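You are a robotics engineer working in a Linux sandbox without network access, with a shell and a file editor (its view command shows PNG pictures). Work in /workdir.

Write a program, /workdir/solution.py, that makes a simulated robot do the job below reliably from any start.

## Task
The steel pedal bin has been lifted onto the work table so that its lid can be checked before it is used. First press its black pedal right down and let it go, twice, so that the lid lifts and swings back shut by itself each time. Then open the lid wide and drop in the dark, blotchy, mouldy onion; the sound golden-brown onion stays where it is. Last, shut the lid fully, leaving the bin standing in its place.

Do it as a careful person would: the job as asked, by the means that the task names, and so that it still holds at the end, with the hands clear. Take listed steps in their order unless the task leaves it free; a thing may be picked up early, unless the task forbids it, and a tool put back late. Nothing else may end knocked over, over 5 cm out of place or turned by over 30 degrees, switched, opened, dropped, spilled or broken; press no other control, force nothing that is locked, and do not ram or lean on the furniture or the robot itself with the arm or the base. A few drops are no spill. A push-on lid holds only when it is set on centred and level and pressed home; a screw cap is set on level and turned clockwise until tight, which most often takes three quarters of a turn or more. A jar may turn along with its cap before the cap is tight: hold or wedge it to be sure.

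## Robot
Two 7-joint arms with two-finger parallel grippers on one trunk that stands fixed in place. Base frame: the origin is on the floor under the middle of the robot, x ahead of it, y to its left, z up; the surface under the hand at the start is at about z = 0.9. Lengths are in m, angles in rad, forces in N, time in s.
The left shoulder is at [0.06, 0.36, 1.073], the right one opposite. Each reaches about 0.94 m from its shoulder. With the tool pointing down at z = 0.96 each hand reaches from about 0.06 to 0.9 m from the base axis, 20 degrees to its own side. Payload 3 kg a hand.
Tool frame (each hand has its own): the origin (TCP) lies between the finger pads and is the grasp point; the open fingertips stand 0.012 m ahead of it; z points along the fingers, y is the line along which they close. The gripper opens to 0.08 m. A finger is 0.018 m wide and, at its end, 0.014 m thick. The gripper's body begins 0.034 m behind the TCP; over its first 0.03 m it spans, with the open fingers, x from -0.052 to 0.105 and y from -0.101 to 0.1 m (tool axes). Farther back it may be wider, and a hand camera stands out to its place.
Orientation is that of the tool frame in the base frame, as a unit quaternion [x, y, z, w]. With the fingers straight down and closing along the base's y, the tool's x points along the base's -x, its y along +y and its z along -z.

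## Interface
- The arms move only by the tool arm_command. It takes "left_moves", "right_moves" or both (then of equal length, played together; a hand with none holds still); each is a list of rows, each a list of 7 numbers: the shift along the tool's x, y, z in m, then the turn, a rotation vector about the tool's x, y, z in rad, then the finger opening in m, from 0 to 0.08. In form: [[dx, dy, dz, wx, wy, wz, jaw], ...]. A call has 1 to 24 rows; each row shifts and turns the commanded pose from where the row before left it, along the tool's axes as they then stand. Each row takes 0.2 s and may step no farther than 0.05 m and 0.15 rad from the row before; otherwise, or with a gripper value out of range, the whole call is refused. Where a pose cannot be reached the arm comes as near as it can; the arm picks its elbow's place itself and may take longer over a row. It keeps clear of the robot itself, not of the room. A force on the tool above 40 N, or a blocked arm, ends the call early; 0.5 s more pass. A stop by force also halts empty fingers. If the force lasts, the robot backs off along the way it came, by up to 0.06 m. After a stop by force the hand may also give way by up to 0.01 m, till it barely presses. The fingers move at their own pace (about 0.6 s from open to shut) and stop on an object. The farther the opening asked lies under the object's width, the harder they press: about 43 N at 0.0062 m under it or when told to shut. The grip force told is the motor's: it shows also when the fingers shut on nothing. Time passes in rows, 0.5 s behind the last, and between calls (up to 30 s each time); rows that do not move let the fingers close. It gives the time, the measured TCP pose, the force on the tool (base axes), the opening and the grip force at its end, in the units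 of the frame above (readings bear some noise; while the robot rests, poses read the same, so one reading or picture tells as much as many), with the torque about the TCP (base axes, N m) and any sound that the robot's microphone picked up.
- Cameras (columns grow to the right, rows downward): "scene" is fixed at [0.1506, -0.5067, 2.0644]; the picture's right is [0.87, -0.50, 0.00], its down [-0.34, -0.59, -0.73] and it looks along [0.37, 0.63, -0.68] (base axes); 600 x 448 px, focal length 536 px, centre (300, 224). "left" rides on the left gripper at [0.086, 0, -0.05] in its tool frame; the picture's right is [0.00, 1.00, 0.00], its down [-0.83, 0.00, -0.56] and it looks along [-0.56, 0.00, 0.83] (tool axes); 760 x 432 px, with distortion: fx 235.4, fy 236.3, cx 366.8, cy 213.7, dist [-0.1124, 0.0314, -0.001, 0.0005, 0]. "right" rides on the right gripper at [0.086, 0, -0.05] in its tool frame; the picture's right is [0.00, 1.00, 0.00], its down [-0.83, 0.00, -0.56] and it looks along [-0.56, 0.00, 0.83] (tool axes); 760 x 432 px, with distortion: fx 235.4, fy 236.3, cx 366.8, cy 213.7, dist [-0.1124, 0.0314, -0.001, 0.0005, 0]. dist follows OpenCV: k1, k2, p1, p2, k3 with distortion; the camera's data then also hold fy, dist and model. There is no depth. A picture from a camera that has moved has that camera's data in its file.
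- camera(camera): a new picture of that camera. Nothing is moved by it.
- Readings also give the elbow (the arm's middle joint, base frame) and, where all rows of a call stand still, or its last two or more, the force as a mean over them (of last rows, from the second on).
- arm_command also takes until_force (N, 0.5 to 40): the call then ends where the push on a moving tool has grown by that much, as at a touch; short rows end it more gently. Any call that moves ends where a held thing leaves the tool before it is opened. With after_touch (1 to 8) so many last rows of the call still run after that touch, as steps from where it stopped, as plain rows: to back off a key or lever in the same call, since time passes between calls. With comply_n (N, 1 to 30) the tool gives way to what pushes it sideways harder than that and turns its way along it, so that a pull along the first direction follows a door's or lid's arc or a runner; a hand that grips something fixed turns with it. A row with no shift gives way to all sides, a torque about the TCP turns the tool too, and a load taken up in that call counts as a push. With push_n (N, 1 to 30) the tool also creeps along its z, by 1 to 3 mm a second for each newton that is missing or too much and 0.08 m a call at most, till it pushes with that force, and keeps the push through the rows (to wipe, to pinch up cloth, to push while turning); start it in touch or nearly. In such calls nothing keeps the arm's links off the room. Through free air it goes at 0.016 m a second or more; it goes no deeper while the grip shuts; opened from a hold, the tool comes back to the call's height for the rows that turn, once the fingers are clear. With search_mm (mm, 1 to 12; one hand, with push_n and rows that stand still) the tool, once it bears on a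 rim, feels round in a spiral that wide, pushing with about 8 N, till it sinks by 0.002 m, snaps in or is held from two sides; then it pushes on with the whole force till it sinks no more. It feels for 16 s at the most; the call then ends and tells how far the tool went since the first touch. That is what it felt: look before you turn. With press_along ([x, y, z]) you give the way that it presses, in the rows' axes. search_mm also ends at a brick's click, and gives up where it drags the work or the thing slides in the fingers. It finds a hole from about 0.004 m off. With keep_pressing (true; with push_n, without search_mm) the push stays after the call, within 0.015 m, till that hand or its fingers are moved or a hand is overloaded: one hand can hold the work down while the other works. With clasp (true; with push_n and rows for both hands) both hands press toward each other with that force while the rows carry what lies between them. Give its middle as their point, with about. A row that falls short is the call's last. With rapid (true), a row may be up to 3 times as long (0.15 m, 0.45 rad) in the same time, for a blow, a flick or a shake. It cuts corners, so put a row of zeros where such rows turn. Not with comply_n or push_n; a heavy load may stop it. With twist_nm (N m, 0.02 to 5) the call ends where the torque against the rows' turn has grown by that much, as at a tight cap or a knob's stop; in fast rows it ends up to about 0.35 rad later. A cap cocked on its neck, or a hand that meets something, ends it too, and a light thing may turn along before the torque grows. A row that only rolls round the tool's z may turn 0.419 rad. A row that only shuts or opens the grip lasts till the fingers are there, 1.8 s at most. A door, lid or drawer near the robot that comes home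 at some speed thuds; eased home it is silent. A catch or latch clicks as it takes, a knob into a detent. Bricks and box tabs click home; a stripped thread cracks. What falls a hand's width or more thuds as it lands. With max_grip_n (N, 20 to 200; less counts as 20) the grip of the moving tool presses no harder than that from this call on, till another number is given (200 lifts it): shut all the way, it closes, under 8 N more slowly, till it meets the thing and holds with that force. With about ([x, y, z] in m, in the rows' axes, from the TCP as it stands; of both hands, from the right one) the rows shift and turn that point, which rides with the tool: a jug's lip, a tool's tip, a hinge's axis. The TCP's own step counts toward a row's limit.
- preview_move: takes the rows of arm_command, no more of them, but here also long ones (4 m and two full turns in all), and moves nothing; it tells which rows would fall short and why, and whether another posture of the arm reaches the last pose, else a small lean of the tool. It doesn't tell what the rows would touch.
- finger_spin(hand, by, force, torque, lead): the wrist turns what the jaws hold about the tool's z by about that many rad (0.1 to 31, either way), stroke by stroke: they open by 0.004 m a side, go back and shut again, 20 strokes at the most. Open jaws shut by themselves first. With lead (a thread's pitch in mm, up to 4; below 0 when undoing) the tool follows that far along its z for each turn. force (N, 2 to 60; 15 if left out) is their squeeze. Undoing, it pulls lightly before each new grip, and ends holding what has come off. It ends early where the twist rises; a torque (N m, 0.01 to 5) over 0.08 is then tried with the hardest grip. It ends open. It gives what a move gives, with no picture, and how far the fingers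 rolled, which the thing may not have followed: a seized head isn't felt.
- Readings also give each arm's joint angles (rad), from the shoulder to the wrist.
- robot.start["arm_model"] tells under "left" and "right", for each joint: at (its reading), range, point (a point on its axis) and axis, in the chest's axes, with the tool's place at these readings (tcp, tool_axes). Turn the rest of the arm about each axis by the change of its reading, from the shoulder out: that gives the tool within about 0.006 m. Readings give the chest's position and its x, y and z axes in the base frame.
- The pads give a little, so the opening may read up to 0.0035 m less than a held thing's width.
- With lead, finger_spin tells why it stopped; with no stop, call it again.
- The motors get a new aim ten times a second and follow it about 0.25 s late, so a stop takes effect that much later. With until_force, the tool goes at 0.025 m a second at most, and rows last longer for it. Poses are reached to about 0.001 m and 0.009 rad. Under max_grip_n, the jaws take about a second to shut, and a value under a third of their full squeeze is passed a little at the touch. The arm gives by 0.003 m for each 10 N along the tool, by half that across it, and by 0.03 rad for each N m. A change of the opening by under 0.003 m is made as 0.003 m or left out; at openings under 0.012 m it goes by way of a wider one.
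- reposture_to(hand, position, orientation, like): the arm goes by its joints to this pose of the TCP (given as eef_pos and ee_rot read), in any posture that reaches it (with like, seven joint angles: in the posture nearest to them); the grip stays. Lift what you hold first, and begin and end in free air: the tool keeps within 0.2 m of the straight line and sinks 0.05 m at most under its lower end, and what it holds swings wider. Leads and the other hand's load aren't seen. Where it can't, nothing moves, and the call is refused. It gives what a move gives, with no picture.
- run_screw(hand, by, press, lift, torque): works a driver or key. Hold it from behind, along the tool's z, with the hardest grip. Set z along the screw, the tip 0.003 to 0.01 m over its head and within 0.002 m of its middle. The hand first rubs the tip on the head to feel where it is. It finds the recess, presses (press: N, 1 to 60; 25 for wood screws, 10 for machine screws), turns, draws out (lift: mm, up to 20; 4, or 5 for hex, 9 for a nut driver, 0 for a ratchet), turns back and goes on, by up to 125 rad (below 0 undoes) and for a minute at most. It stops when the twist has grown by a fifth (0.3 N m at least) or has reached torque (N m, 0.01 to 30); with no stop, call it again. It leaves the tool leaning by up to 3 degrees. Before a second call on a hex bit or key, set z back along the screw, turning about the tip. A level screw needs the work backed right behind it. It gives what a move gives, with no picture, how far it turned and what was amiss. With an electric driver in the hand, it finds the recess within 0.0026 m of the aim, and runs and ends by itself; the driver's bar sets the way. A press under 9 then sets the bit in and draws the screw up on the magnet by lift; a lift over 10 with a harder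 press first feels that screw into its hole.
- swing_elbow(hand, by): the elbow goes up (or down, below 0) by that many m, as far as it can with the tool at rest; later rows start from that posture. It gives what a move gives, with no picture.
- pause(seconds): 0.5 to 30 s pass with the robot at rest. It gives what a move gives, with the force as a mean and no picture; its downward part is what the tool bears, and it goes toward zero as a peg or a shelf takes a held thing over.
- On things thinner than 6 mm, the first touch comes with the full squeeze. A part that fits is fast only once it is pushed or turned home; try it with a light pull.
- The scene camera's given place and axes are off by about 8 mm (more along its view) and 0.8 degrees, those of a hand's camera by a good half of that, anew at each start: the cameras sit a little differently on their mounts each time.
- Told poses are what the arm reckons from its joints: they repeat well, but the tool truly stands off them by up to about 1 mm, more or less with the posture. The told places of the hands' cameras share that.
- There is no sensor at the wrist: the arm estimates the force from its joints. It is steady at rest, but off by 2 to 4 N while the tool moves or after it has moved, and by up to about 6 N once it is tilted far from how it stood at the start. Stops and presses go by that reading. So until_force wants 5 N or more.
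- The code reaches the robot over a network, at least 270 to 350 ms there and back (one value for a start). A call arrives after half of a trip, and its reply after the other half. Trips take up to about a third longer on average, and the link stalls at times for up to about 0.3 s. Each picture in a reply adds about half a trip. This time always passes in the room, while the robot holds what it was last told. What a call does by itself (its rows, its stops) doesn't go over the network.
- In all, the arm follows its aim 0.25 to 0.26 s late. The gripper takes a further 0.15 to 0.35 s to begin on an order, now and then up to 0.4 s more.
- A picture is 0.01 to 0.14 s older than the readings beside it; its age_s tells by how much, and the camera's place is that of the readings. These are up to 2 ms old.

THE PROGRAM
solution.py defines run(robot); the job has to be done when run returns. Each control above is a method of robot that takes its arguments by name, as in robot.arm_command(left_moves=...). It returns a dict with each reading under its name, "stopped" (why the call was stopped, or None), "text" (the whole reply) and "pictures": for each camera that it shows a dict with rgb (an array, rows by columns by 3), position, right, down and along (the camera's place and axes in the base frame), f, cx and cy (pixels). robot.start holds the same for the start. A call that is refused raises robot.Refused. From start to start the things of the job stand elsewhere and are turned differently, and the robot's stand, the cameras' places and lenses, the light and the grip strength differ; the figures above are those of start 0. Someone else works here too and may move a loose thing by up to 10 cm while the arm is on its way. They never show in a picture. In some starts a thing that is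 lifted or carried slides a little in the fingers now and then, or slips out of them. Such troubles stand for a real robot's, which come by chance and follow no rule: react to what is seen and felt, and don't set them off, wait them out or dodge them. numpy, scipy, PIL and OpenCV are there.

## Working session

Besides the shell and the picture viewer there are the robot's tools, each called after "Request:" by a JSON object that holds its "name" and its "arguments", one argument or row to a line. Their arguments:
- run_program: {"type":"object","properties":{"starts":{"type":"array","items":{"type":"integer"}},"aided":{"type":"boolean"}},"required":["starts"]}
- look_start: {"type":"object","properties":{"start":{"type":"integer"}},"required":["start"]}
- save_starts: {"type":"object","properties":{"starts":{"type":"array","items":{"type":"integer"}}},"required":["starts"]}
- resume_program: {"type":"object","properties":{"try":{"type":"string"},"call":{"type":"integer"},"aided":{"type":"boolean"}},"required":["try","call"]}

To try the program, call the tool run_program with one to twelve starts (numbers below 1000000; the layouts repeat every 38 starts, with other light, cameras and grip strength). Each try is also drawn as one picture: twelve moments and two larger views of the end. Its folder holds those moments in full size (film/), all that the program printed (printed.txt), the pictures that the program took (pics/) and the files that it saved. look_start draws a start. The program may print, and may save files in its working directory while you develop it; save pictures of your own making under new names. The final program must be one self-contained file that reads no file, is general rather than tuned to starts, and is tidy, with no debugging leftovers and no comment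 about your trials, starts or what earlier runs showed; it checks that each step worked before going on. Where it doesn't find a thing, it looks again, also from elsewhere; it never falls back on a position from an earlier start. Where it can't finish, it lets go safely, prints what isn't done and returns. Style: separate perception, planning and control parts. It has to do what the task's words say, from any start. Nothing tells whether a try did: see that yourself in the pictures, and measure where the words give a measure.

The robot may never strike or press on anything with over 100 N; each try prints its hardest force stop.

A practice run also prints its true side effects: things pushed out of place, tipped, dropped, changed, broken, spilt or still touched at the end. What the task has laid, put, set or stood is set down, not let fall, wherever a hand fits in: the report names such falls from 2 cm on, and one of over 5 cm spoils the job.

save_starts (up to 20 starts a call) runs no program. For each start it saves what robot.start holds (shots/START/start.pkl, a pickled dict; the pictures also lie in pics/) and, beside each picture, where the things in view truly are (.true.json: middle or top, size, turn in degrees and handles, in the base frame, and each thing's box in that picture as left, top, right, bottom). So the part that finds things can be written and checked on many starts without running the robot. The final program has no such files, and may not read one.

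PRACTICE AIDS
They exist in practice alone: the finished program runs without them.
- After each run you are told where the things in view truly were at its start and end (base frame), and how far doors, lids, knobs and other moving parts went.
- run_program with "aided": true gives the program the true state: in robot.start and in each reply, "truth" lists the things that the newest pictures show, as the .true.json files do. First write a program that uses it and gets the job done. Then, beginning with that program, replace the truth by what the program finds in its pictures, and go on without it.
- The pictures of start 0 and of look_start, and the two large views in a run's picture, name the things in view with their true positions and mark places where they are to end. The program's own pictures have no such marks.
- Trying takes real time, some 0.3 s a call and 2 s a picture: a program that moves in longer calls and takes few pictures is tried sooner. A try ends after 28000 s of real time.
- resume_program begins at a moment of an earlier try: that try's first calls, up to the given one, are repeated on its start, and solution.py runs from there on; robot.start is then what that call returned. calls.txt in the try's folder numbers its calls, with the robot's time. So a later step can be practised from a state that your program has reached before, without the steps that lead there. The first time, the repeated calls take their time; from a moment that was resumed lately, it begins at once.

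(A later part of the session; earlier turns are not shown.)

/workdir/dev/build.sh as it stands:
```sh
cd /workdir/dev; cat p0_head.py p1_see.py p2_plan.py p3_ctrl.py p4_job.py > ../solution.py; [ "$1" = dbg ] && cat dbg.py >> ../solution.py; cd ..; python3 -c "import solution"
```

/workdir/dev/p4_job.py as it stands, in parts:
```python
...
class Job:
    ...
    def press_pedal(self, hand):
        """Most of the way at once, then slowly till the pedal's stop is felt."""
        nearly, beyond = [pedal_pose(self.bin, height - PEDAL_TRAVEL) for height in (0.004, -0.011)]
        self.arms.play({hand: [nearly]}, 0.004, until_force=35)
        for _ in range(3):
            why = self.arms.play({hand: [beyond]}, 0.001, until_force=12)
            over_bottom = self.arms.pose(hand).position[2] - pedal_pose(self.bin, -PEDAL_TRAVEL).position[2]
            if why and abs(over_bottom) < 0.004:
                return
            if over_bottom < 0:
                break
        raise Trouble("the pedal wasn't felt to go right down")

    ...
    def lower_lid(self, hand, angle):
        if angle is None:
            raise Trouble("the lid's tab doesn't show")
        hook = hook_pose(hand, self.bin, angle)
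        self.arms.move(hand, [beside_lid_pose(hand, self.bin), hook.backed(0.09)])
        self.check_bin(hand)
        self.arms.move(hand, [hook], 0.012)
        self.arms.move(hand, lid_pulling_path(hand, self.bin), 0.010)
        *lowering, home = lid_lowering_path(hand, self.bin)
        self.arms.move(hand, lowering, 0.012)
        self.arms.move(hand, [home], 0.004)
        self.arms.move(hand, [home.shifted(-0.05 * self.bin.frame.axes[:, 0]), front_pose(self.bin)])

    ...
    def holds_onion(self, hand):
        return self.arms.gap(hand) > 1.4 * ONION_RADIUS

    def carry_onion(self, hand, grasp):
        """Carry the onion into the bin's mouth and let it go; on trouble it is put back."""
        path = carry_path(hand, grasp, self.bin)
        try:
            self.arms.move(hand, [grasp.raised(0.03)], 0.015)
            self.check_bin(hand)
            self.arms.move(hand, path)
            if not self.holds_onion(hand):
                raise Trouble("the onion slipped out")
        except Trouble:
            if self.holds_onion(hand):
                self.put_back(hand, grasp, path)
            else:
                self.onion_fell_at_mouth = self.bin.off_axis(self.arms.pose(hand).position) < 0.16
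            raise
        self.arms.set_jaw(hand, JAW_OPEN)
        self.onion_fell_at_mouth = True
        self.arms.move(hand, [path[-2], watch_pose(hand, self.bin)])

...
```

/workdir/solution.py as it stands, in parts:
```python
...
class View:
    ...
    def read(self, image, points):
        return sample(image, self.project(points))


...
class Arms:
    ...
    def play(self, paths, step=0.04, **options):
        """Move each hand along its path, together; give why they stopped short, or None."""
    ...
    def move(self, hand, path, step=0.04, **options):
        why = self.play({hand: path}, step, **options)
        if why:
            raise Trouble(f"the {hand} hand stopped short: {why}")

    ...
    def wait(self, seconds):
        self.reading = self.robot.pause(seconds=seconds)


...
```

View /workdir/dev/inside.png

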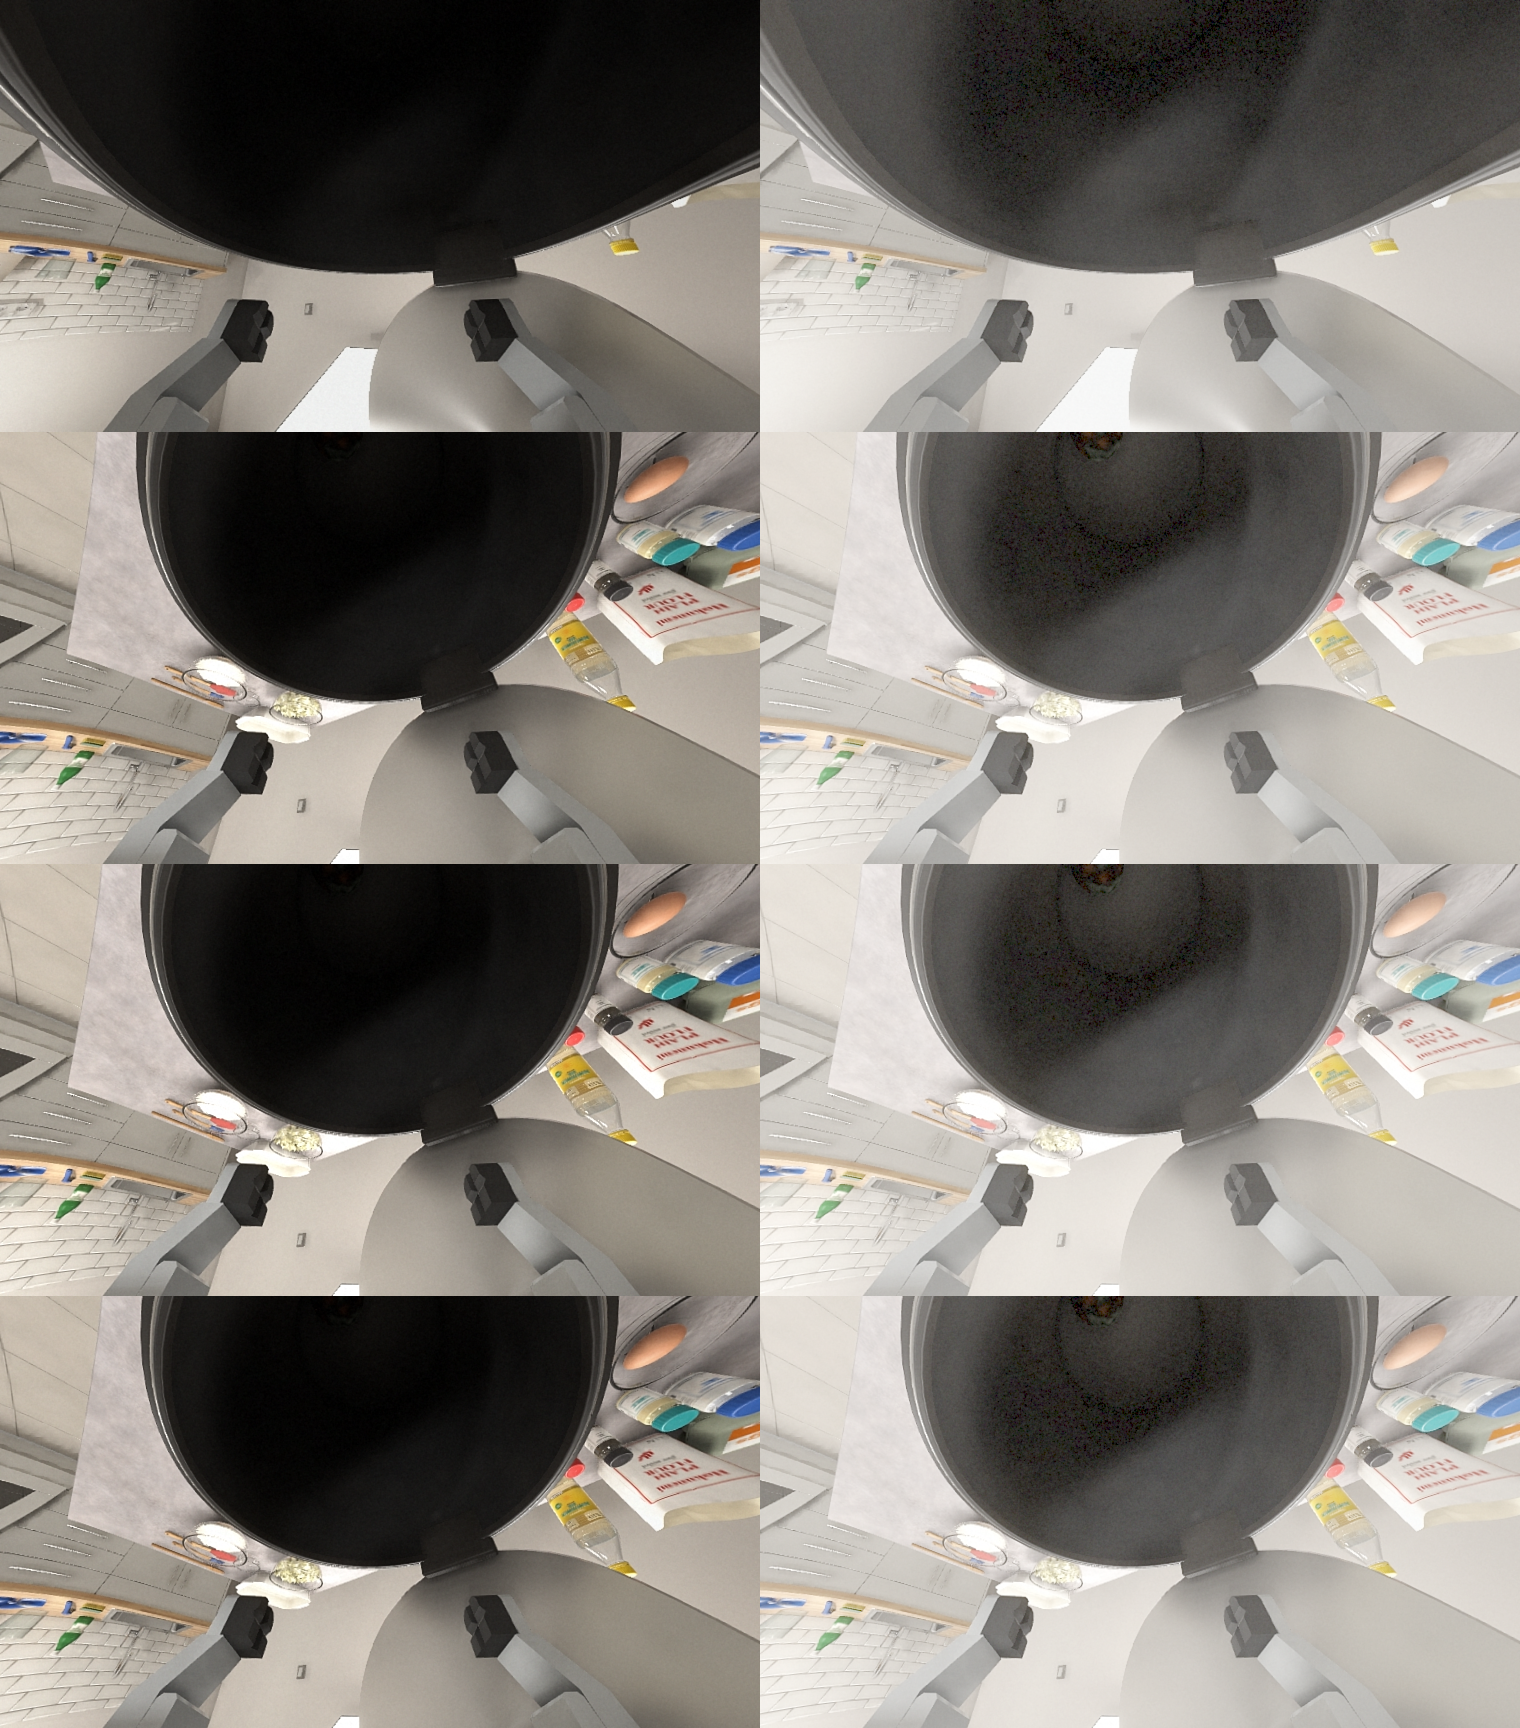

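```bash
cd /workdir; python3 - <<'EOF'
import re
p='dev/p4_job.py'; s=open(p).read()
s=s.replace("why = self.arms.play({hand: [beyond]}, 0.001, until_force=12)","why = self.arms.play({hand: [beyond]}, 0.0007, until_force=9)")
s=s.replace("self.arms.move(hand, [home], 0.004)","self.arms.move(hand, [home], 0.002)")
s=s.replace("""        except Trouble:
            if self.holds_onion(hand):""","""        except Trouble:
            self.arms.wait(1.0)
            if self.holds_onion(hand):""")
open(p,'w').write(s)
EOF
cat > dev/hack_slip.py <<'EOF'


# practice harness: lose the onion at some row of the first carry
_run0=run
def run(robot):
    import sys
    seed=int(np.asarray(robot.start['pictures']['scene']['rgb'],np.int64).sum())
    rng=np.random.default_rng(seed); st={'left':1,'row':int(rng.integers(1,23))}
    class R:
        def __getattr__(s,n): return getattr(robot,n)
        def arm_command(s,**k):
            fr=sys._getframe(1); names=[]
            while fr: names.append(fr.f_code.co_name); fr=fr.f_back
            key=[n for n in k if n.endswith('_moves')][0]; rows=k[key]
            if st['left'] and 'carry_onion' in names and len(rows)>12 and rows[0][6]==0:
                st['left']-=1; r=min(st['row'],len(rows)-2)
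                rows=[list(x) for x in rows[:r+2]]
                for x in rows[r:]: x[6]=0.08
                o=robot.arm_command(**{key:rows})
                print('HACK slip at row',r,o[key[:-6]+'_eef_pos'])
                o=dict(robot.arm_command(**{key:[[0]*7]})); o['stopped']='the held thing left the tool'
                return o
            return robot.arm_command(**k)
    _run0(R())
EOF
sh dev/build.sh dbg; cat dev/hack_slip.py >> solution.py; python3 -c "import solution"
```

```text
(no output)
```

Request:
{"name": "run_program", "arguments": {
  "starts": [114,115,116,117,118,121,123,124],
  "aided": true
}}

```text
start 114: the program ran to its end; ended at 199 s after 102 calls; force stops 0; side effects: none; picture: runs/016_start114/film.png
truly, at the start (base frame, m): pedal middle [0.45, 0.05, 0.939], turned to -0.0 degrees (shut 0.0, open 6.0); pedal bin lid middle [0.599, 0.05, 1.263], turned to -0.0 degrees (shut 0.0, open 94.0); mouldy onion middle [0.45, 0.3, 0.939], turned -90.0 degrees; pedal bin middle [0.6, 0.05, 1.072], turned -90.0 degrees; kitchen scale tare button middle [0.594, 0.425, 0.919], slid to -0.0 (shut 0.0, open 0.002); drinking glass middle [0.764, -0.378, 0.954], turned -90.0 degrees; onion middle [0.43, -0.25, 0.939], turned -90.0 degrees; kitchen scale middle [0.68, 0.48, 0.909], turned -90.0 degrees; tablespoon middle [0.69, 0.31, 0.909], turned -2.0 degrees; large glass mixing bowl middle [0.75, -0.2, 0.952], turned -90.0 degrees
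truly, at the end (base frame, m): pedal middle [0.45, 0.05, 0.939], turned to -0.0 degrees (shut 0.0, open 6.0); pedal bin lid middle [0.748, 0.05, 1.374], turned to 94.0 degrees (shut 0.0, open 94.0); mouldy onion middle [0.554, 0.341, 0.926], turned 7.0 degrees; pedal bin middle [0.6, 0.05, 1.072], turned -90.0 degrees
truly, parts that move: pedal turns from 0 (shut) to 6 (open) degrees: -0 at the start, -0 to 6.5 on the way, -0 at the end; pedal bin lid turns from 0 (shut) to 94 (open) degrees: -0 at the start, -0 to 94 on the way, 94 at the end; kitchen scale tare button slides from 0 (shut) to 2 (open) mm: -0 at the start, -0 to -0 on the way, -0 at the end; dial turns from 0 (shut) to 355 (open) degrees: 0 at the start, 0 to 0 on the way, 0 at the end
HACK slip at row 5 [0.4577, 0.3018, 1.1237]
Trouble trying to drop in the mouldy onion: the left hand stopped short: the held thing left the tool
Trouble trying to drop in the mouldy onion: the mouldy onion went out of sight
Trouble trying to drop in the mouldy onion: the mouldy onion went out of sight
Trouble trying to drop in the mouldy onion: the mouldy onion went out of sight
Trouble trying to drop in the mouldy onion: the mouldy onion went out of sight
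Not done: drop in the mouldy onion; shut the lid

start 115: the program ran to its end; ended at 211 s after 101 calls; force stops 0; side effects: none; picture: runs/016_start115/film.png
truly, at the start (base frame, m): pedal middle [0.6, -0.1, 0.939], turned to -0.0 degrees (shut 0.0, open 6.0); pedal bin lid middle [0.749, -0.1, 1.263], turned to -0.0 degrees (shut 0.0, open 94.0); mouldy onion middle [0.6, 0.15, 0.939], turned -90.0 degrees; pedal bin middle [0.75, -0.1, 1.072], turned -90.0 degrees; onion middle [0.58, -0.4, 0.939], turned -90.0 degrees; kitchen scale tare button middle [0.744, 0.275, 0.919], slid to -0.0 (shut 0.0, open 0.002)
truly, at the end (base frame, m): pedal middle [0.6, -0.1, 0.939], turned to -0.0 degrees (shut 0.0, open 6.0); pedal bin lid middle [0.749, -0.1, 1.263], turned to -0.0 degrees (shut 0.0, open 94.0); pedal bin middle [0.75, -0.1, 1.072], turned -90.0 degrees
truly, parts that move: pedal turns from 0 (shut) to 6 (open) degrees: -0 at the start, -0 to 6.3 on the way, -0 at the end; pedal bin lid turns from 0 (shut) to 94 (open) degrees: -0 at the start, -0 to 94 on the way, -0 at the end; kitchen scale tare button slides from 0 (shut) to 2 (open) mm: -0 at the start, -0 to -0 on the way, -0 at the end
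HACK slip at row 12 [0.615, 0.1494, 1.2389]
Trouble trying to drop in the mouldy onion: the left hand stopped short: the held thing left the tool
Trouble trying to drop in the mouldy onion: the left hand stopped short: out of reach
Done: the pedal was pressed twice, the mouldy onion is in the bin, the lid is shut.

start 116: the program ran to its end; ended at 181 s after 90 calls; force stops 0; side effects: none; picture: runs/016_start116/film.png
truly, at the start (base frame, m): pedal middle [0.5, -0.05, 0.939], turned to -0.0 degrees (shut 0.0, open 6.0); pedal bin lid middle [0.649, -0.05, 1.263], turned to -0.0 degrees (shut 0.0, open 94.0); mouldy onion middle [0.5, 0.2, 0.939], turned -90.0 degrees; pedal bin middle [0.65, -0.05, 1.072], turned -90.0 degrees; onion middle [0.48, -0.35, 0.939], turned -90.0 degrees; kitchen scale tare button middle [0.644, 0.325, 0.919], slid to -0.0 (shut 0.0, open 0.002); kitchen scale middle [0.73, 0.38, 0.909], turned -90.0 degrees; large glass mixing bowl middle [0.8, -0.3, 0.952], turned -90.0 degrees
truly, at the end (base frame, m): pedal middle [0.5, -0.05, 0.939], turned to -0.0 degrees (shut 0.0, open 6.0); pedal bin lid middle [0.649, -0.05, 1.263], turned to -0.0 degrees (shut 0.0, open 94.0); pedal bin middle [0.65, -0.05, 1.072], turned -90.0 degrees
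truly, parts that move: pedal turns from 0 (shut) to 6 (open) degrees: -0 at the start, -0 to 6.4 on the way, -0 at the end; pedal bin lid turns from 0 (shut) to 94 (open) degrees: -0 at the start, -0 to 91.2 on the way, -0 at the end; kitchen scale tare button slides from 0 (shut) to 2 (open) mm: -0 at the start, -0 to -0 on the way, -0 at the end
HACK slip at row 6 [0.51, 0.2016, 1.136]
Trouble trying to drop in the mouldy onion: the left hand stopped short: the held thing left the tool
Done: the pedal was pressed twice, the mouldy onion is in the bin, the lid is shut.

start 117: the program ran to its end; ended at 171 s after 90 calls; force stops 0; side effects: none; picture: runs/016_start117/film.png
truly, at the start (base frame, m): pedal middle [0.4, -0.15, 0.939], turned to -0.0 degrees (shut 0.0, open 6.0); pedal bin lid middle [0.549, -0.15, 1.263], turned to -0.0 degrees (shut 0.0, open 94.0); mouldy onion middle [0.4, 0.1, 0.939], turned -90.0 degrees; pedal bin middle [0.55, -0.15, 1.072], turned -90.0 degrees; large glass mixing bowl middle [0.7, -0.4, 0.952], turned -90.0 degrees; kitchen scale middle [0.63, 0.28, 0.909], turned -90.0 degrees; kitchen scale tare button middle [0.544, 0.225, 0.919], slid to -0.0 (shut 0.0, open 0.002); onion middle [0.38, -0.45, 0.939], turned -90.0 degrees; drinking glass middle [0.714, -0.578, 0.954], turned -90.0 degrees
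truly, at the end (base frame, m): pedal middle [0.4, -0.15, 0.939], turned to -0.0 degrees (shut 0.0, open 6.0); pedal bin lid middle [0.549, -0.15, 1.263], turned to -0.0 degrees (shut 0.0, open 94.0); pedal bin middle [0.55, -0.15, 1.072], turned -90.0 degrees
truly, parts that move: pedal turns from 0 (shut) to 6 (open) degrees: -0 at the start, -0 to 6.4 on the way, -0 at the end; pedal bin lid turns from 0 (shut) to 94 (open) degrees: -0 at the start, -0 to 91.4 on the way, -0 at the end; kitchen scale tare button slides from 0 (shut) to 2 (open) mm: -0 at the start, -0 to -0 on the way, -0 at the end
HACK slip at row 7 [0.4123, 0.1004, 1.1631]
Trouble trying to drop in the mouldy onion: the left hand stopped short: the held thing left the tool
Done: the pedal was pressed twice, the mouldy onion is in the bin, the lid is shut.

start 118: the program ran to its end; ended at 230 s after 116 calls; force stops 1, the hardest at 40 N; side effects: none; picture: runs/016_start118/film.png
truly, at the start (base frame, m): pedal middle [0.6, -0.1, 0.939], turned to -0.0 degrees (shut 0.0, open 6.0); pedal bin lid middle [0.749, -0.1, 1.263], turned to -0.0 degrees (shut 0.0, open 94.0); mouldy onion middle [0.6, 0.15, 0.939], turned -90.0 degrees; pedal bin middle [0.75, -0.1, 1.072], turned -90.0 degrees; onion middle [0.58, -0.4, 0.939], turned -90.0 degrees; kitchen scale tare button middle [0.744, 0.275, 0.919], slid to -0.0 (shut 0.0, open 0.002)
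truly, at the end (base frame, m): pedal middle [0.6, -0.132, 0.939], turned to -0.0 degrees (shut 0.0, open 6.0); pedal bin lid middle [0.748, -0.119, 1.263], turned to -0.0 degrees (shut 0.0, open 94.0); pedal bin middle [0.749, -0.118, 1.072], turned -85.0 degrees
truly, parts that move: pedal turns from 0 (shut) to 6 (open) degrees: -0 at the start, -0 to 6.3 on the way, -0 at the end; pedal bin lid turns from 0 (shut) to 94 (open) degrees: -0 at the start, -0 to 94 on the way, -0 at the end; kitchen scale tare button slides from 0 (shut) to 2 (open) mm: -0 at the start, -0 to -0 on the way, -0 at the end
HACK slip at row 11 [0.6131, 0.1496, 1.2203]
Trouble trying to drop in the mouldy onion: the left hand stopped short: the held thing left the tool
Trouble trying to drop in the mouldy onion: the left hand stopped short: stopped in row 5 (left hand): the force on the tool passed its limit at 40 N (the readings are from after the stop); the commanded pose is now the measured one
Done: the pedal was pressed twice, the mouldy onion is in the bin, the lid is shut.

start 121: the program ran to its end; ended at 175 s after 89 calls; force stops 0; side effects: none; picture: runs/016_start121/film.png
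truly, at the start (base frame, m): pedal middle [0.45, -0.1, 0.939], turned to -0.0 degrees (shut 0.0, open 6.0); pedal bin lid middle [0.599, -0.1, 1.263], turned to -0.0 degrees (shut 0.0, open 94.0); mouldy onion middle [0.45, 0.15, 0.939], turned -90.0 degrees; pedal bin middle [0.6, -0.1, 1.072], turned -90.0 degrees; kitchen scale tare button middle [0.594, 0.275, 0.919], slid to -0.0 (shut 0.0, open 0.002); large glass mixing bowl middle [0.75, -0.35, 0.952], turned -90.0 degrees; onion middle [0.43, -0.4, 0.939], turned -90.0 degrees; kitchen scale middle [0.68, 0.33, 0.909], turned -90.0 degrees; drinking glass middle [0.764, -0.528, 0.954], turned -90.0 degrees
truly, at the end (base frame, m): pedal middle [0.45, -0.1, 0.939], turned to -0.0 degrees (shut 0.0, open 6.0); pedal bin lid middle [0.599, -0.1, 1.263], turned to -0.0 degrees (shut 0.0, open 94.0); pedal bin middle [0.6, -0.1, 1.072], turned -90.0 degrees
truly, parts that move: pedal turns from 0 (shut) to 6 (open) degrees: -0 at the start, -0 to 6.4 on the way, -0 at the end; pedal bin lid turns from 0 (shut) to 94 (open) degrees: -0 at the start, -0 to 94 on the way, -0 at the end; kitchen scale tare button slides from 0 (shut) to 2 (open) mm: -0 at the start, -0 to -0 on the way, -0 at the end
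HACK slip at row 12 [0.4667, 0.1499, 1.2623]
Trouble trying to drop in the mouldy onion: the left hand stopped short: the held thing left the tool
Done: the pedal was pressed twice, the mouldy onion is in the bin, the lid is shut.

start 123: the program ran to its end; ended at 195 s after 91 calls; force stops 0; side effects: none; picture: runs/016_start123/film.png
truly, at the start (base frame, m): pedal middle [0.6, -0.15, 0.939], turned to -0.0 degrees (shut 0.0, open 6.0); pedal bin lid middle [0.749, -0.15, 1.263], turned to -0.0 degrees (shut 0.0, open 94.0); mouldy onion middle [0.6, 0.1, 0.939], turned -90.0 degrees; pedal bin middle [0.75, -0.15, 1.072], turned -90.0 degrees; onion middle [0.58, -0.45, 0.939], turned -90.0 degrees; kitchen scale tare button middle [0.744, 0.225, 0.919], slid to -0.0 (shut 0.0, open 0.002)
truly, at the end (base frame, m): pedal middle [0.6, -0.15, 0.939], turned to -0.0 degrees (shut 0.0, open 6.0); pedal bin lid middle [0.749, -0.15, 1.263], turned to -0.0 degrees (shut 0.0, open 94.0); pedal bin middle [0.75, -0.15, 1.072], turned -90.0 degrees
truly, parts that move: pedal turns from 0 (shut) to 6 (open) degrees: -0 at the start, -0 to 6.3 on the way, -0 at the end; pedal bin lid turns from 0 (shut) to 94 (open) degrees: -0 at the start, -0 to 90.9 on the way, -0 at the end; kitchen scale tare button slides from 0 (shut) to 2 (open) mm: -0 at the start, -0 to -0 on the way, -0 at the end; dial turns from 0 (shut) to 355 (open) degrees: 0 at the start, 0 to 0 on the way, 0 at the end
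HACK slip at row 2 [0.6043, 0.1044, 1.0593]
Trouble trying to drop in the mouldy onion: the left hand stopped short: the held thing left the tool
Done: the pedal was pressed twice, the mouldy onion is in the bin, the lid is shut.

start 124: the program ran to its end; ended at 173 s after 89 calls; force stops 0; side effects: none; picture: runs/016_start124/film.png
truly, at the start (base frame, m): pedal middle [0.45, 0.0, 0.939], turned to -0.0 degrees (shut 0.0, open 6.0); pedal bin lid middle [0.599, 0.0, 1.263], turned to -0.0 degrees (shut 0.0, open 94.0); mouldy onion middle [0.45, 0.25, 0.939], turned -90.0 degrees; pedal bin middle [0.6, 0.0, 1.072], turned -90.0 degrees; kitchen scale tare button middle [0.594, 0.375, 0.919], slid to -0.0 (shut 0.0, open 0.002); onion middle [0.43, -0.3, 0.939], turned -90.0 degrees; large glass mixing bowl middle [0.75, -0.25, 0.952], turned -90.0 degrees; kitchen scale middle [0.68, 0.43, 0.909], turned -90.0 degrees; drinking glass middle [0.764, -0.428, 0.954], turned -90.0 degrees; tablespoon middle [0.69, 0.26, 0.909], turned -2.0 degrees
truly, at the end (base frame, m): pedal middle [0.45, 0.0, 0.939], turned to -0.0 degrees (shut 0.0, open 6.0); pedal bin lid middle [0.599, 0.0, 1.263], turned to -0.0 degrees (shut 0.0, open 94.0); pedal bin middle [0.6, 0.0, 1.072], turned -90.0 degrees
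truly, parts that move: pedal turns from 0 (shut) to 6 (open) degrees: -0 at the start, -0 to 6.4 on the way, -0 at the end; pedal bin lid turns from 0 (shut) to 94 (open) degrees: -0 at the start, -0 to 91.4 on the way, -0 at the end; kitchen scale tare button slides from 0 (shut) to 2 (open) mm: -0 at the start, -0 to -0 on the way, -0 at the end
HACK slip at row 16 [0.4877, 0.2144, 1.3218]
Trouble trying to drop in the mouldy onion: the left hand stopped short: the held thing left the tool
Done: the pedal was pressed twice, the mouldy onion is in the bin, the lid is shut.
```

```bash
cd /workdir; for s in 114 115 118; do echo == $s; awk '/carry_onion/{f=1} f' runs/016_start$s/dbg.txt | cut -c1-190 | head -48; done
```

```text
== 114
88 carry_onion l err [-0.2 -0.2 -0.5] F [-0.1, -1.9, -3.4] gap 0.0726 [-0.2 -0.1  0.1  2.5  0.6  1.2  0.6]  
    bin_stands_at True
94 carry_onion l err [-123.6  253.9 -132.9] F [-1.2, -0.9, -0.4] gap 0.0 [-0.2 -0.3  0.2  2.3  0.4  1.5  0.4]  the held thing left the tool
98 withdraw l err [-0.   0.4 -0.1] F [0.0, -1.8, -2.1] gap 0.0 [-0.2 -0.3  0.1  2.   0.3  1.7  0.4]  
102 park l err [ 0.5  0.4 -0.3] F [2.0, 0.4, -2.1] gap 0.0801 [ 0.1 -0.7 -0.3  1.8  0.3  1.8 -1.1]  
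104 park r err [-0.4 -0.1 -0.8] F [-2.1, 0.1, 1.9] gap 0.0801 [ 0.4 -0.9 -0.3  2.   0.2  1.6 -0.7]  
108 survey l err [ 1.  -0.5 -0.1] F [0.1, -0.2, -0.3] gap 0.0801 [ 0.  -1.   0.1  2.   0.2  1.7 -0.2]  
108 survey r err [ 0.  -0.1 -0.6] F [-0.7, 0.7, 1.3] gap 0.0801 [ 0.1 -1.   0.1  2.   0.2  1.7 -0.1]  
    find_bin [0.6006 0.0485 0.9    0.0111]
    find_onion [0.5495 0.3395 0.93  ]
112 bin_onion r err [1.  0.2 0.6] F [-1.7, 0.1, 1.9] gap 0.0801 [ 0.4 -0.9 -0.3  2.   0.2  1.6 -0.8]  
117 grasp_onion l err [-1.4  0.7  0.7] F [-1.0, -1.8, 0.8] gap 0.0801 [-0.2  0.4  0.2  1.4  0.1  2.   0.4]  
    find_onion None
120 withdraw l err [0.3 0.5 0.3] F [-1.5, -2.8, -0.1] gap 0.0801 [-0.2  0.7  0.2  0.8  0.1  2.3  0.4]  
124 park l err [-0.1 -0.7 -0. ] F [0.5, 0.1, -2.4] gap 0.0801 [-0.3 -0.7 -0.2  1.8  0.5  1.8 -1.3]  
127 park r err [ 0.1 -0.3  0.5] F [0.3, 0.6, 3.5] gap 0.0801 [ 0.4 -0.9 -0.3  2.   0.2  1.6 -0.8]  
130 survey l err [-0.2  0.2  0. ] F [0.2, 1.5, -0.6] gap 0.0801 [ 0.  -1.   0.1  2.   0.2  1.8 -0.2]  
130 survey r err [-0.3  1.   1.1] F [0.6, -0.4, 1.4] gap 0.0801 [ 0.1 -1.   0.1  2.   0.2  1.8 -0.1]  
    find_bin [0.6005 0.0481 0.9    0.1981]
    find_onion [0.5486 0.3386 0.93  ]
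135 bin_onion r err [0.7 0.4 0.1] F [-1.0, 0.1, 1.7] gap 0.0801 [ 0.4 -0.9 -0.3  2.   0.2  1.6 -0.8]  
141 grasp_onion l err [-0.8 -0.3 -0.3] F [-0.9, -0.6, -1.1] gap 0.0801 [-0.3 -0.1  0.   2.1  0.6  1.4  1. ]  
    find_onion None
144 withdraw l err [0.1 0.3 0.1] F [0.1, -2.2, -1.2] gap 0.0801 [-0.4 -0.  -0.   1.9  0.6  1.6  1. ]  
149 park l err [0.1 0.3 0.5] F [2.4, 0.1, -2.6] gap 0.0801 [-0.1 -0.7 -0.3  1.9  0.4  1.8 -1.2]  
152 park r err [-0.2 -0.6  0. ] F [-0.3, 0.2, 3.2] gap 0.0801 [ 0.4 -0.9 -0.3  2.   0.2  1.6 -0.8]  
155 survey l err [0.4 0.4 0.8] F [0.3, -0.1, -0.3] gap 0.0801 [ 0.  -1.   0.1  2.   0.2  1.8 -0.2]  
155 survey r err [-0.2  0.8 -0.4] F [0.4, 0.5, 0.8] gap 0.0801 [ 0.1 -1.   0.1  2.   0.2  1.7 -0.1]  
    find_bin [0.6008 0.0482 0.8999 0.0702]
    find_onion [0.5492 0.3392 0.9299]
159 bin_onion r err [-0.   0.   0.3] F [-2.2, 0.7, 0.9] gap 0.0801 [ 0.4 -0.9 -0.3  2.   0.2  1.6 -0.8]  
164 grasp_onion l err [-1.5  0.3 -1.2] F [0.2, -3.5, 1.4] gap 0.0801 [-0.2  0.3  0.   1.6  0.3  1.8  0.6]  
    find_onion None
167 withdraw l err [-0.4 -0.6  0.7] F [-3.0, -3.4, -0.5] gap 0.0801 [-0.2  0.5  0.   1.2  0.4  2.1  0.6]  
172 park l err [0.7 0.2 0.4] F [2.3, 0.6, -1.7] gap 0.0801 [-0.1 -0.7 -0.3  1.8  0.4  1.8 -1.2]  
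174 park r err [ 0.2 -0.5 -0.2] F [-1.2, -0.2, 1.5] gap 0.0801 [ 0.4 -0.9 -0.3  2.   0.2  1.6 -0.8]  
178 survey l err [ 0.2  0.2 -0.8] F [0.7, 0.7, -0.2] gap 0.0801 [ 0.  -1.   0.1  2.   0.2  1.7 -0.2]  
178 survey r err [ 0.4  1.  -0.3] F [0.0, 0.3, 1.7] gap 0.0801 [ 0.1 -1.   0.1  2.   0.2  1.7 -0.1]  
    find_bin [0.6001 0.0482 0.9    0.0692]
    find_onion [0.5484 0.3391 0.93  ]
182 bin_onion r err [0.5 0.2 0.5] F [-1.3, 0.7, 1.1] gap 0.0801 [ 0.4 -0.9 -0.3  2.   0.2  1.6 -0.8]  
188 grasp_onion l err [-0.2 -0.5  0.9] F [1.5, -1.9, -0.9] gap 0.0801 [-0.3  0.1  0.   1.9  0.5  1.6  0.8]  
    find_onion None
190 withdraw l err [ 0.8 -0.1 -0.3] F [-0.4, -2.6, 0.9] gap 0.0801 [-0.3  0.2 -0.   1.6  0.5  1.8  0.8]  
195 park l err [-0.7  0.6 -0.4] F [1.7, -1.9, -0.7] gap 0.0801 [-0.1 -0.7 -0.3  1.8  0.4  1.8 -1.2]  
198 park r err [-0.7 -0.7  0.5] F [-1.4, 0.2, 1.6] gap 0.0801 [ 0.4 -0.9 -0.3  2.   0.2  1.6 -0.8]  
== 115
93 carry_onion l err [-0.5  0.2 -0.4] F [1.1, -2.2, 1.2] gap 0.0726 [0.1 0.4 0.1 1.8 0.5 1.3 0.8]  
    bin_stands_at True
99 carry_onion l err [-115.3  252.2 -114.5] F [1.2, -0.9, 0.2] gap 0.0 [ 0.2 -0.2  0.2  2.1  0.3  0.7  0.1]  the held thing left the tool
103 withdraw l err [ 0.2 -0.1 -0.1] F [0.3, -0.5, 0.2] gap 0.0 [ 0.1 -0.3  0.1  2.   0.3  0.9  0.1]  
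105 park l err [-0.5  0.2 -0.1] F [2.6, 0.1, 0.5] gap 0.0799 [ 0.3 -0.4 -0.2  1.7  0.4  1.4 -0.9]  
109 park r err [ 1.6  1.  -0.1] F [1.1, -0.1, -1.0] gap 0.0801 [ 0.7 -0.4 -0.9  1.5  0.2  1.7 -1.1]  
113 survey l err [0.  0.5 1.2] F [1.8, 1.1, 0.6] gap 0.0799 [ 0.4 -0.9  0.   2.   0.   1.7  0.1]  
113 survey r err [ 0.9  0.1 -0.1] F [-0.2, -0.9, 0.2] gap 0.0801 [ 0.2 -0.9  0.1  2.   0.1  1.7 -0. ]  
    find_bin [ 0.7508 -0.1028  0.8997 -0.3706]
    find_onion [0.5762 0.143  0.9297]
118 bin_onion r err [-1.1 -1.4  0.8] F [0.5, 0.0, -0.9] gap 0.0801 [ 0.7 -0.4 -0.8  1.5  0.2  1.7 -1.1]  
122 grasp_onion l err [-18.9   3.7 175.7] F [1.6, 0.3, 3.9] gap 0.0799 [0.1 0.7 0.  0.4 0.5 2.4 0.9]  out of reach
126 park l err [ 0.2 -0.2  0.5] F [1.8, -0.1, 0.1] gap 0.0799 [ 0.2 -0.4 -0.2  1.7  0.4  1.5 -0.9]  
129 park r err [-0.1  0.1  0.1] F [1.0, 0.2, -0.8] gap 0.0801 [ 0.7 -0.4 -0.8  1.5  0.2  1.7 -1.1]  
133 survey l err [-0.1  0.6 -0.5] F [1.1, 2.2, 0.0] gap 0.0799 [ 0.4 -0.9  0.   2.  -0.   1.7  0.1]  
133 survey r err [0.  0.5 0.3] F [0.8, 0.0, 0.0] gap 0.0801 [ 0.2 -0.9  0.1  2.   0.1  1.7 -0. ]  
    find_bin [ 0.7504 -0.1024  0.8997 -0.2635]
    find_onion [0.5766 0.1426 0.9297]
138 bin_onion r err [-0.6 -0.3  0.8] F [-0.4, -0.7, -0.2] gap 0.0801 [ 0.7 -0.4 -0.9  1.5  0.2  1.7 -1.1]  
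143 grasp_onion l err [-0.4 -1.6  0.2] F [0.8, 0.9, 2.6] gap 0.0799 [ 0.1  0.1 -0.   1.9  0.6  1.4  1.1]  
    find_onion [0.5795 0.143  0.9298]
146 grasp_onion l err [ 0.   1.1 -0.8] F [1.6, -0.2, 2.7] gap 0.0799 [ 0.1  0.2 -0.   2.   0.7  1.2  0.9]  
    find_onion [0.5786 0.1431 0.9298]
148 grasp_onion l err [ 0.  -0.9 -0.3] F [0.4, -1.9, 3.1] gap 0.0799 [ 0.2  0.3 -0.   2.   0.7  1.2  0.9]  
    find_onion [0.5782 0.1443 0.9298]
152 grasp_onion l err [0.2 0.3 0.8] F [2.3, 0.5, 2.3] gap 0.0799 [0.2 0.3 0.  2.1 0.8 1.1 0.9]  
154 grasp_onion l err [ 0.   0.2 -0.1] F [1.7, 0.3, 2.4] gap 0.0702 [0.2 0.3 0.  2.1 0.8 1.1 0.9]  
155 carry_onion l err [1.  0.5 0.3] F [0.4, -1.6, 0.9] gap 0.0702 [0.2 0.3 0.  2.1 0.7 1.1 0.9]  
    bin_stands_at True
163 carry_onion l err [-2.7  0.1  0.7] F [2.1, 1.7, -0.6] gap 0.0664 [ 0.7  0.4 -0.1  1.3  0.1  0.3 -0. ]  
165 carry_onion l err [-0.1  0.1  0.2] F [1.6, 0.5, -0.1] gap 0.0794 [ 0.7  0.4 -0.1  1.3  0.1  0.3 -0. ] thud, thud 
169 carry_onion l err [ 1.6 -0.1 -0.1] F [0.2, 0.7, -1.1] gap 0.0794 [ 0.5 -0.5 -0.3  1.7  0.3  1.4 -0.8]  
172 survey l err [-0.2  0.5  0.8] F [0.3, 0.6, 1.1] gap 0.0794 [ 0.2 -0.9  0.1  2.   0.1  1.7 -0.1]  
172 survey r err [-0.9 -0.5  0.7] F [-0.9, 0.5, -0.3] gap 0.0801 [ 0.2 -0.9  0.1  2.   0.1  1.7 -0. ]  
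    find_bin [ 0.7507 -0.103   0.8998 -0.2508]
    find_onion None
178 face_bin r err [-0.6  0.4  2.1] F [0.2, -1.8, -0.4] gap 0.0801 [ 0.1 -0.2  0.4  1.7 -0.   1.4  0.5]  
178 face_bin l err [-0.3  0.6 -0.2] F [1.7, -0.9, -0.5] gap 0.0794 [ 0.5 -0.5 -0.3  1.7  0.3  1.4 -0.8]  
    find_bin [ 0.7485 -0.1011  0.8999 -0.2349]
    raised_lid_angle 94.0
184 lower_lid r err [ 0.2 -0.  -0.4] F [1.8, 0.4, -1.9] gap 0.0801 [ 0.1  0.4 -0.2  1.3  1.7  1.1 -1.7]  
    bin_stands_at True
188 lower_lid r err [-1.1 -0.5 -0.1] F [2.9, -0.1, -0.4] gap 0.0801 [ 0.2  0.6 -0.2  0.9  1.7  1.  -1.5]  
192 lower_lid r err [ 0.6 -0.9 -0.6] F [1.5, 2.2, -3.3] gap 0.0801 [ 0.2  0.2 -0.1  1.6  1.7  0.9 -1.8]  
199 lower_lid r err [ 0.5  1.1 -0.3] F [1.2, 0.0, -2.8] gap 0.0801 [-0.3 -0.4  0.6  2.3 -0.7  0.2  1. ]  
203 lower_lid r err [ 0.6 -0.5 -0.5] F [1.5, -0.1, -2.1] gap 0.0801 [-0.4 -0.4  0.7  2.4 -0.8  0.1  1.1]  
206 lower_lid r err [-0.4  0.7 -1.2] F [0.4, -1.5, -1.2] gap 0.0801 [ 0.3 -0.2  0.3  1.7 -0.1  1.4  0.5]  
208 park r err [-2.6  0.2  0.8] F [1.6, 0.5, -1.1] gap 0.0801 [ 0.4 -0.4 -0.7  1.5  0.3  1.7 -1.2]  
== 118
94 carry_onion l err [ 0.  -0.2 -0.1] F [0.3, -1.5, -1.3] gap 0.0724 [0.1 0.4 0.1 1.8 0.5 1.3 0.8]  
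    bin_stands_at True
100 carry_onion l err [-119.3  250.4 -132.5] F [-0.3, 0.7, -0.5] gap 0.0 [ 0.1 -0.2  0.2  2.1  0.3  0.8  0.2]  the held thing left the tool
104 withdraw l err [ 0.   0.3 -0.7] F [-0.7, 0.8, 0.6] gap 0.0 [ 0.1 -0.3  0.1  2.   0.3  1.   0.2]  
106 park l err [-1.1 -0.1  0.1] F [-0.8, 0.1, 0.1] gap 0.0801 [ 0.3 -0.4 -0.2  1.7  0.4  1.5 -0.9]  
109 park r err [0.6 0.1 0.2] F [1.7, 1.4, -0.9] gap 0.0798 [ 0.7 -0.4 -0.8  1.5  0.2  1.7 -1.1]  
113 survey l err [-0.3 -0.4 -1.3] F [-0.2, 1.1, 1.4] gap 0.0801 [ 0.4 -0.9  0.   2.   0.   1.7  0.1]  
113 survey r err [-0.2  0.4 -1.4] F [1.7, -1.8, -1.4] gap 0.0798 [ 0.2 -0.9  0.1  2.   0.1  1.7 -0. ]  
    find_bin [ 0.7523 -0.101   0.8999 -0.2389]
    find_onion None
117 survey l err [-2.4  0.8  0.8] F [-0.4, -1.1, 0.5] gap 0.0801 [ 0.3 -0.6 -0.1  1.5 -0.1  2.1  0. ]  
117 survey r err [-1.  0.  1.] F [-1.6, -0.9, 0.4] gap 0.0798 [ 0.2 -0.6 -0.1  1.5 -0.   2.1 -0. ]  
    find_bin [ 0.7504 -0.1011  0.9    -0.3003]
    find_onion [0.558  0.0002 0.93  ]
121 bin_onion r err [ 1.6  0.2 -0.1] F [0.8, 1.1, 0.7] gap 0.0798 [ 0.5 -0.4 -0.7  1.5  0.3  1.7 -1.2]  
126 grasp_onion l err [-1.2 -1.2 -0.5] F [-0.5, -0.2, 0.5] gap 0.0801 [0.3 0.3 0.1 1.7 0.6 1.4 1.1]  
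    find_onion [ 0.5547 -0.0022  0.93  ]
128 grasp_onion l err [64.9 88.1 91.4] F [0.8, -0.7, 0.7] gap 0.0801 [0.3 0.4 0.1 1.5 0.5 1.6 0.9]  stopped in row 5 (left hand): the force on the tool passed its limit at 40 N (the readings
130 withdraw l err [-0.1  0.5 -0.7] F [-0.1, -1.7, 0.9] gap 0.0801 [0.2 0.5 0.1 1.2 0.5 1.8 0.9]  
134 park l err [ 1.4 -0.6  1. ] F [-0.1, 0.4, 1.3] gap 0.0801 [ 0.2 -0.4 -0.1  1.7  0.4  1.5 -0.9]  
137 park r err [-0.   0.3 -0.4] F [1.8, -1.8, -0.4] gap 0.0798 [ 0.5 -0.4 -0.7  1.5  0.3  1.7 -1.2]  
142 survey l err [ 0.1 -0.5  0. ] F [-0.8, 1.4, 1.3] gap 0.0801 [ 0.4 -0.9  0.   2.   0.   1.7  0.1]  
142 survey r err [ 0.6 -0.8  0.8] F [-0.7, -1.1, 1.2] gap 0.0798 [ 0.2 -0.9  0.1  2.   0.1  1.7 -0. ]  
    find_bin [ 0.7505 -0.1202  0.8999  4.7919]
    find_onion None
147 survey l err [-0.3 -0.4 -0.2] F [0.7, 1.6, 0.8] gap 0.0801 [ 0.3 -0.6 -0.1  1.5 -0.1  2.1  0. ]  
147 survey r err [-0.3  1.3 -0.3] F [1.4, -1.5, -0.1] gap 0.0798 [ 0.1 -0.6 -0.1  1.5 -0.   2.1 -0. ]  
    find_bin [ 0.7505 -0.1211  0.9     4.9263]
    find_onion None
152 survey l err [ 0.6  1.2 -0.2] F [-0.4, -1.0, 0.1] gap 0.0801 [ 0.2 -0.7  0.2  1.8 -0.1  1.6  0.5]  
152 survey r err [0.  0.2 0.4] F [-0.2, -1.8, -1.5] gap 0.0798 [ 0.1 -0.8  0.3  1.8 -0.   1.6  0.5]  
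    find_bin [ 0.7498 -0.1206  0.9     4.9956]
    find_onion None
158 search_onion l err [-0.4 -0.4 -0.7] F [-2.0, 1.2, -0.5] gap 0.0801 [ 0.7 -0.5 -0.4  1.7  0.2  1.4 -0.7]  
158 search_onion r err [-1.6 -0.6  0.9] F [0.6, 1.0, 0.5] gap 0.0798 [ 0.7 -0.4 -0.9  1.5  0.3  1.7 -1.1]  
    find_onion [ 0.5585 -0.0026  0.93  ]
160 bin_onion r err [ 0.2 -0.1  0.3] F [0.6, 0.0, 1.1] gap 0.0798 [ 0.7 -0.4 -0.9  1.5  0.3  1.7 -1.1]  
167 grasp_onion l err [-0.7 -2.6  0.6] F [-1.2, -0.5, 0.6] gap 0.0801 [ 0.6  0.3 -0.3  1.6  0.7  1.5  1.1]  
    find_onion [ 0.5559 -0.0016  0.9299]
169 grasp_onion l err [ 0.1 -0.3  0.4] F [-1.5, 0.3, 1.2] gap 0.0801 [ 0.6  0.4 -0.3  1.8  0.8  1.3  0.9]  
    find_onion [ 0.5562 -0.0005  0.9299]
171 grasp_onion l err [ 0.3  0.3 -0.3] F [-1.1, 0.2, 1.6] gap 0.0801 [ 0.6  0.4 -0.3  1.8  0.8  1.3  0.9]  
    find_onion [ 0.5555 -0.0007  0.9299]
175 grasp_onion l err [ 0.3 -0.1  0.2] F [-1.8, -0.3, 0.2] gap 0.0801 [ 0.7  0.5 -0.3  1.9  0.9  1.2  0.9]  
177 grasp_onion l err [0.  0.1 0.1] F [-1.5, -0.2, 0.1] gap 0.0724 [ 0.7  0.5 -0.3  1.9  0.9  1.2  0.9]  
178 carry_onion l err [ 0.  -0.1  0.1] F [-1.7, -1.1, -1.1] gap 0.0724 [ 0.7  0.4 -0.3  1.8  0.8  1.2  0.9]  
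    bin_stands_at True
187 carry_onion l err [0.2 1.1 0.5] F [-1.7, 1.3, -0.8] gap 0.0721 [ 1.   0.5 -0.5  1.2  0.5  0.4 -0.2]  
```

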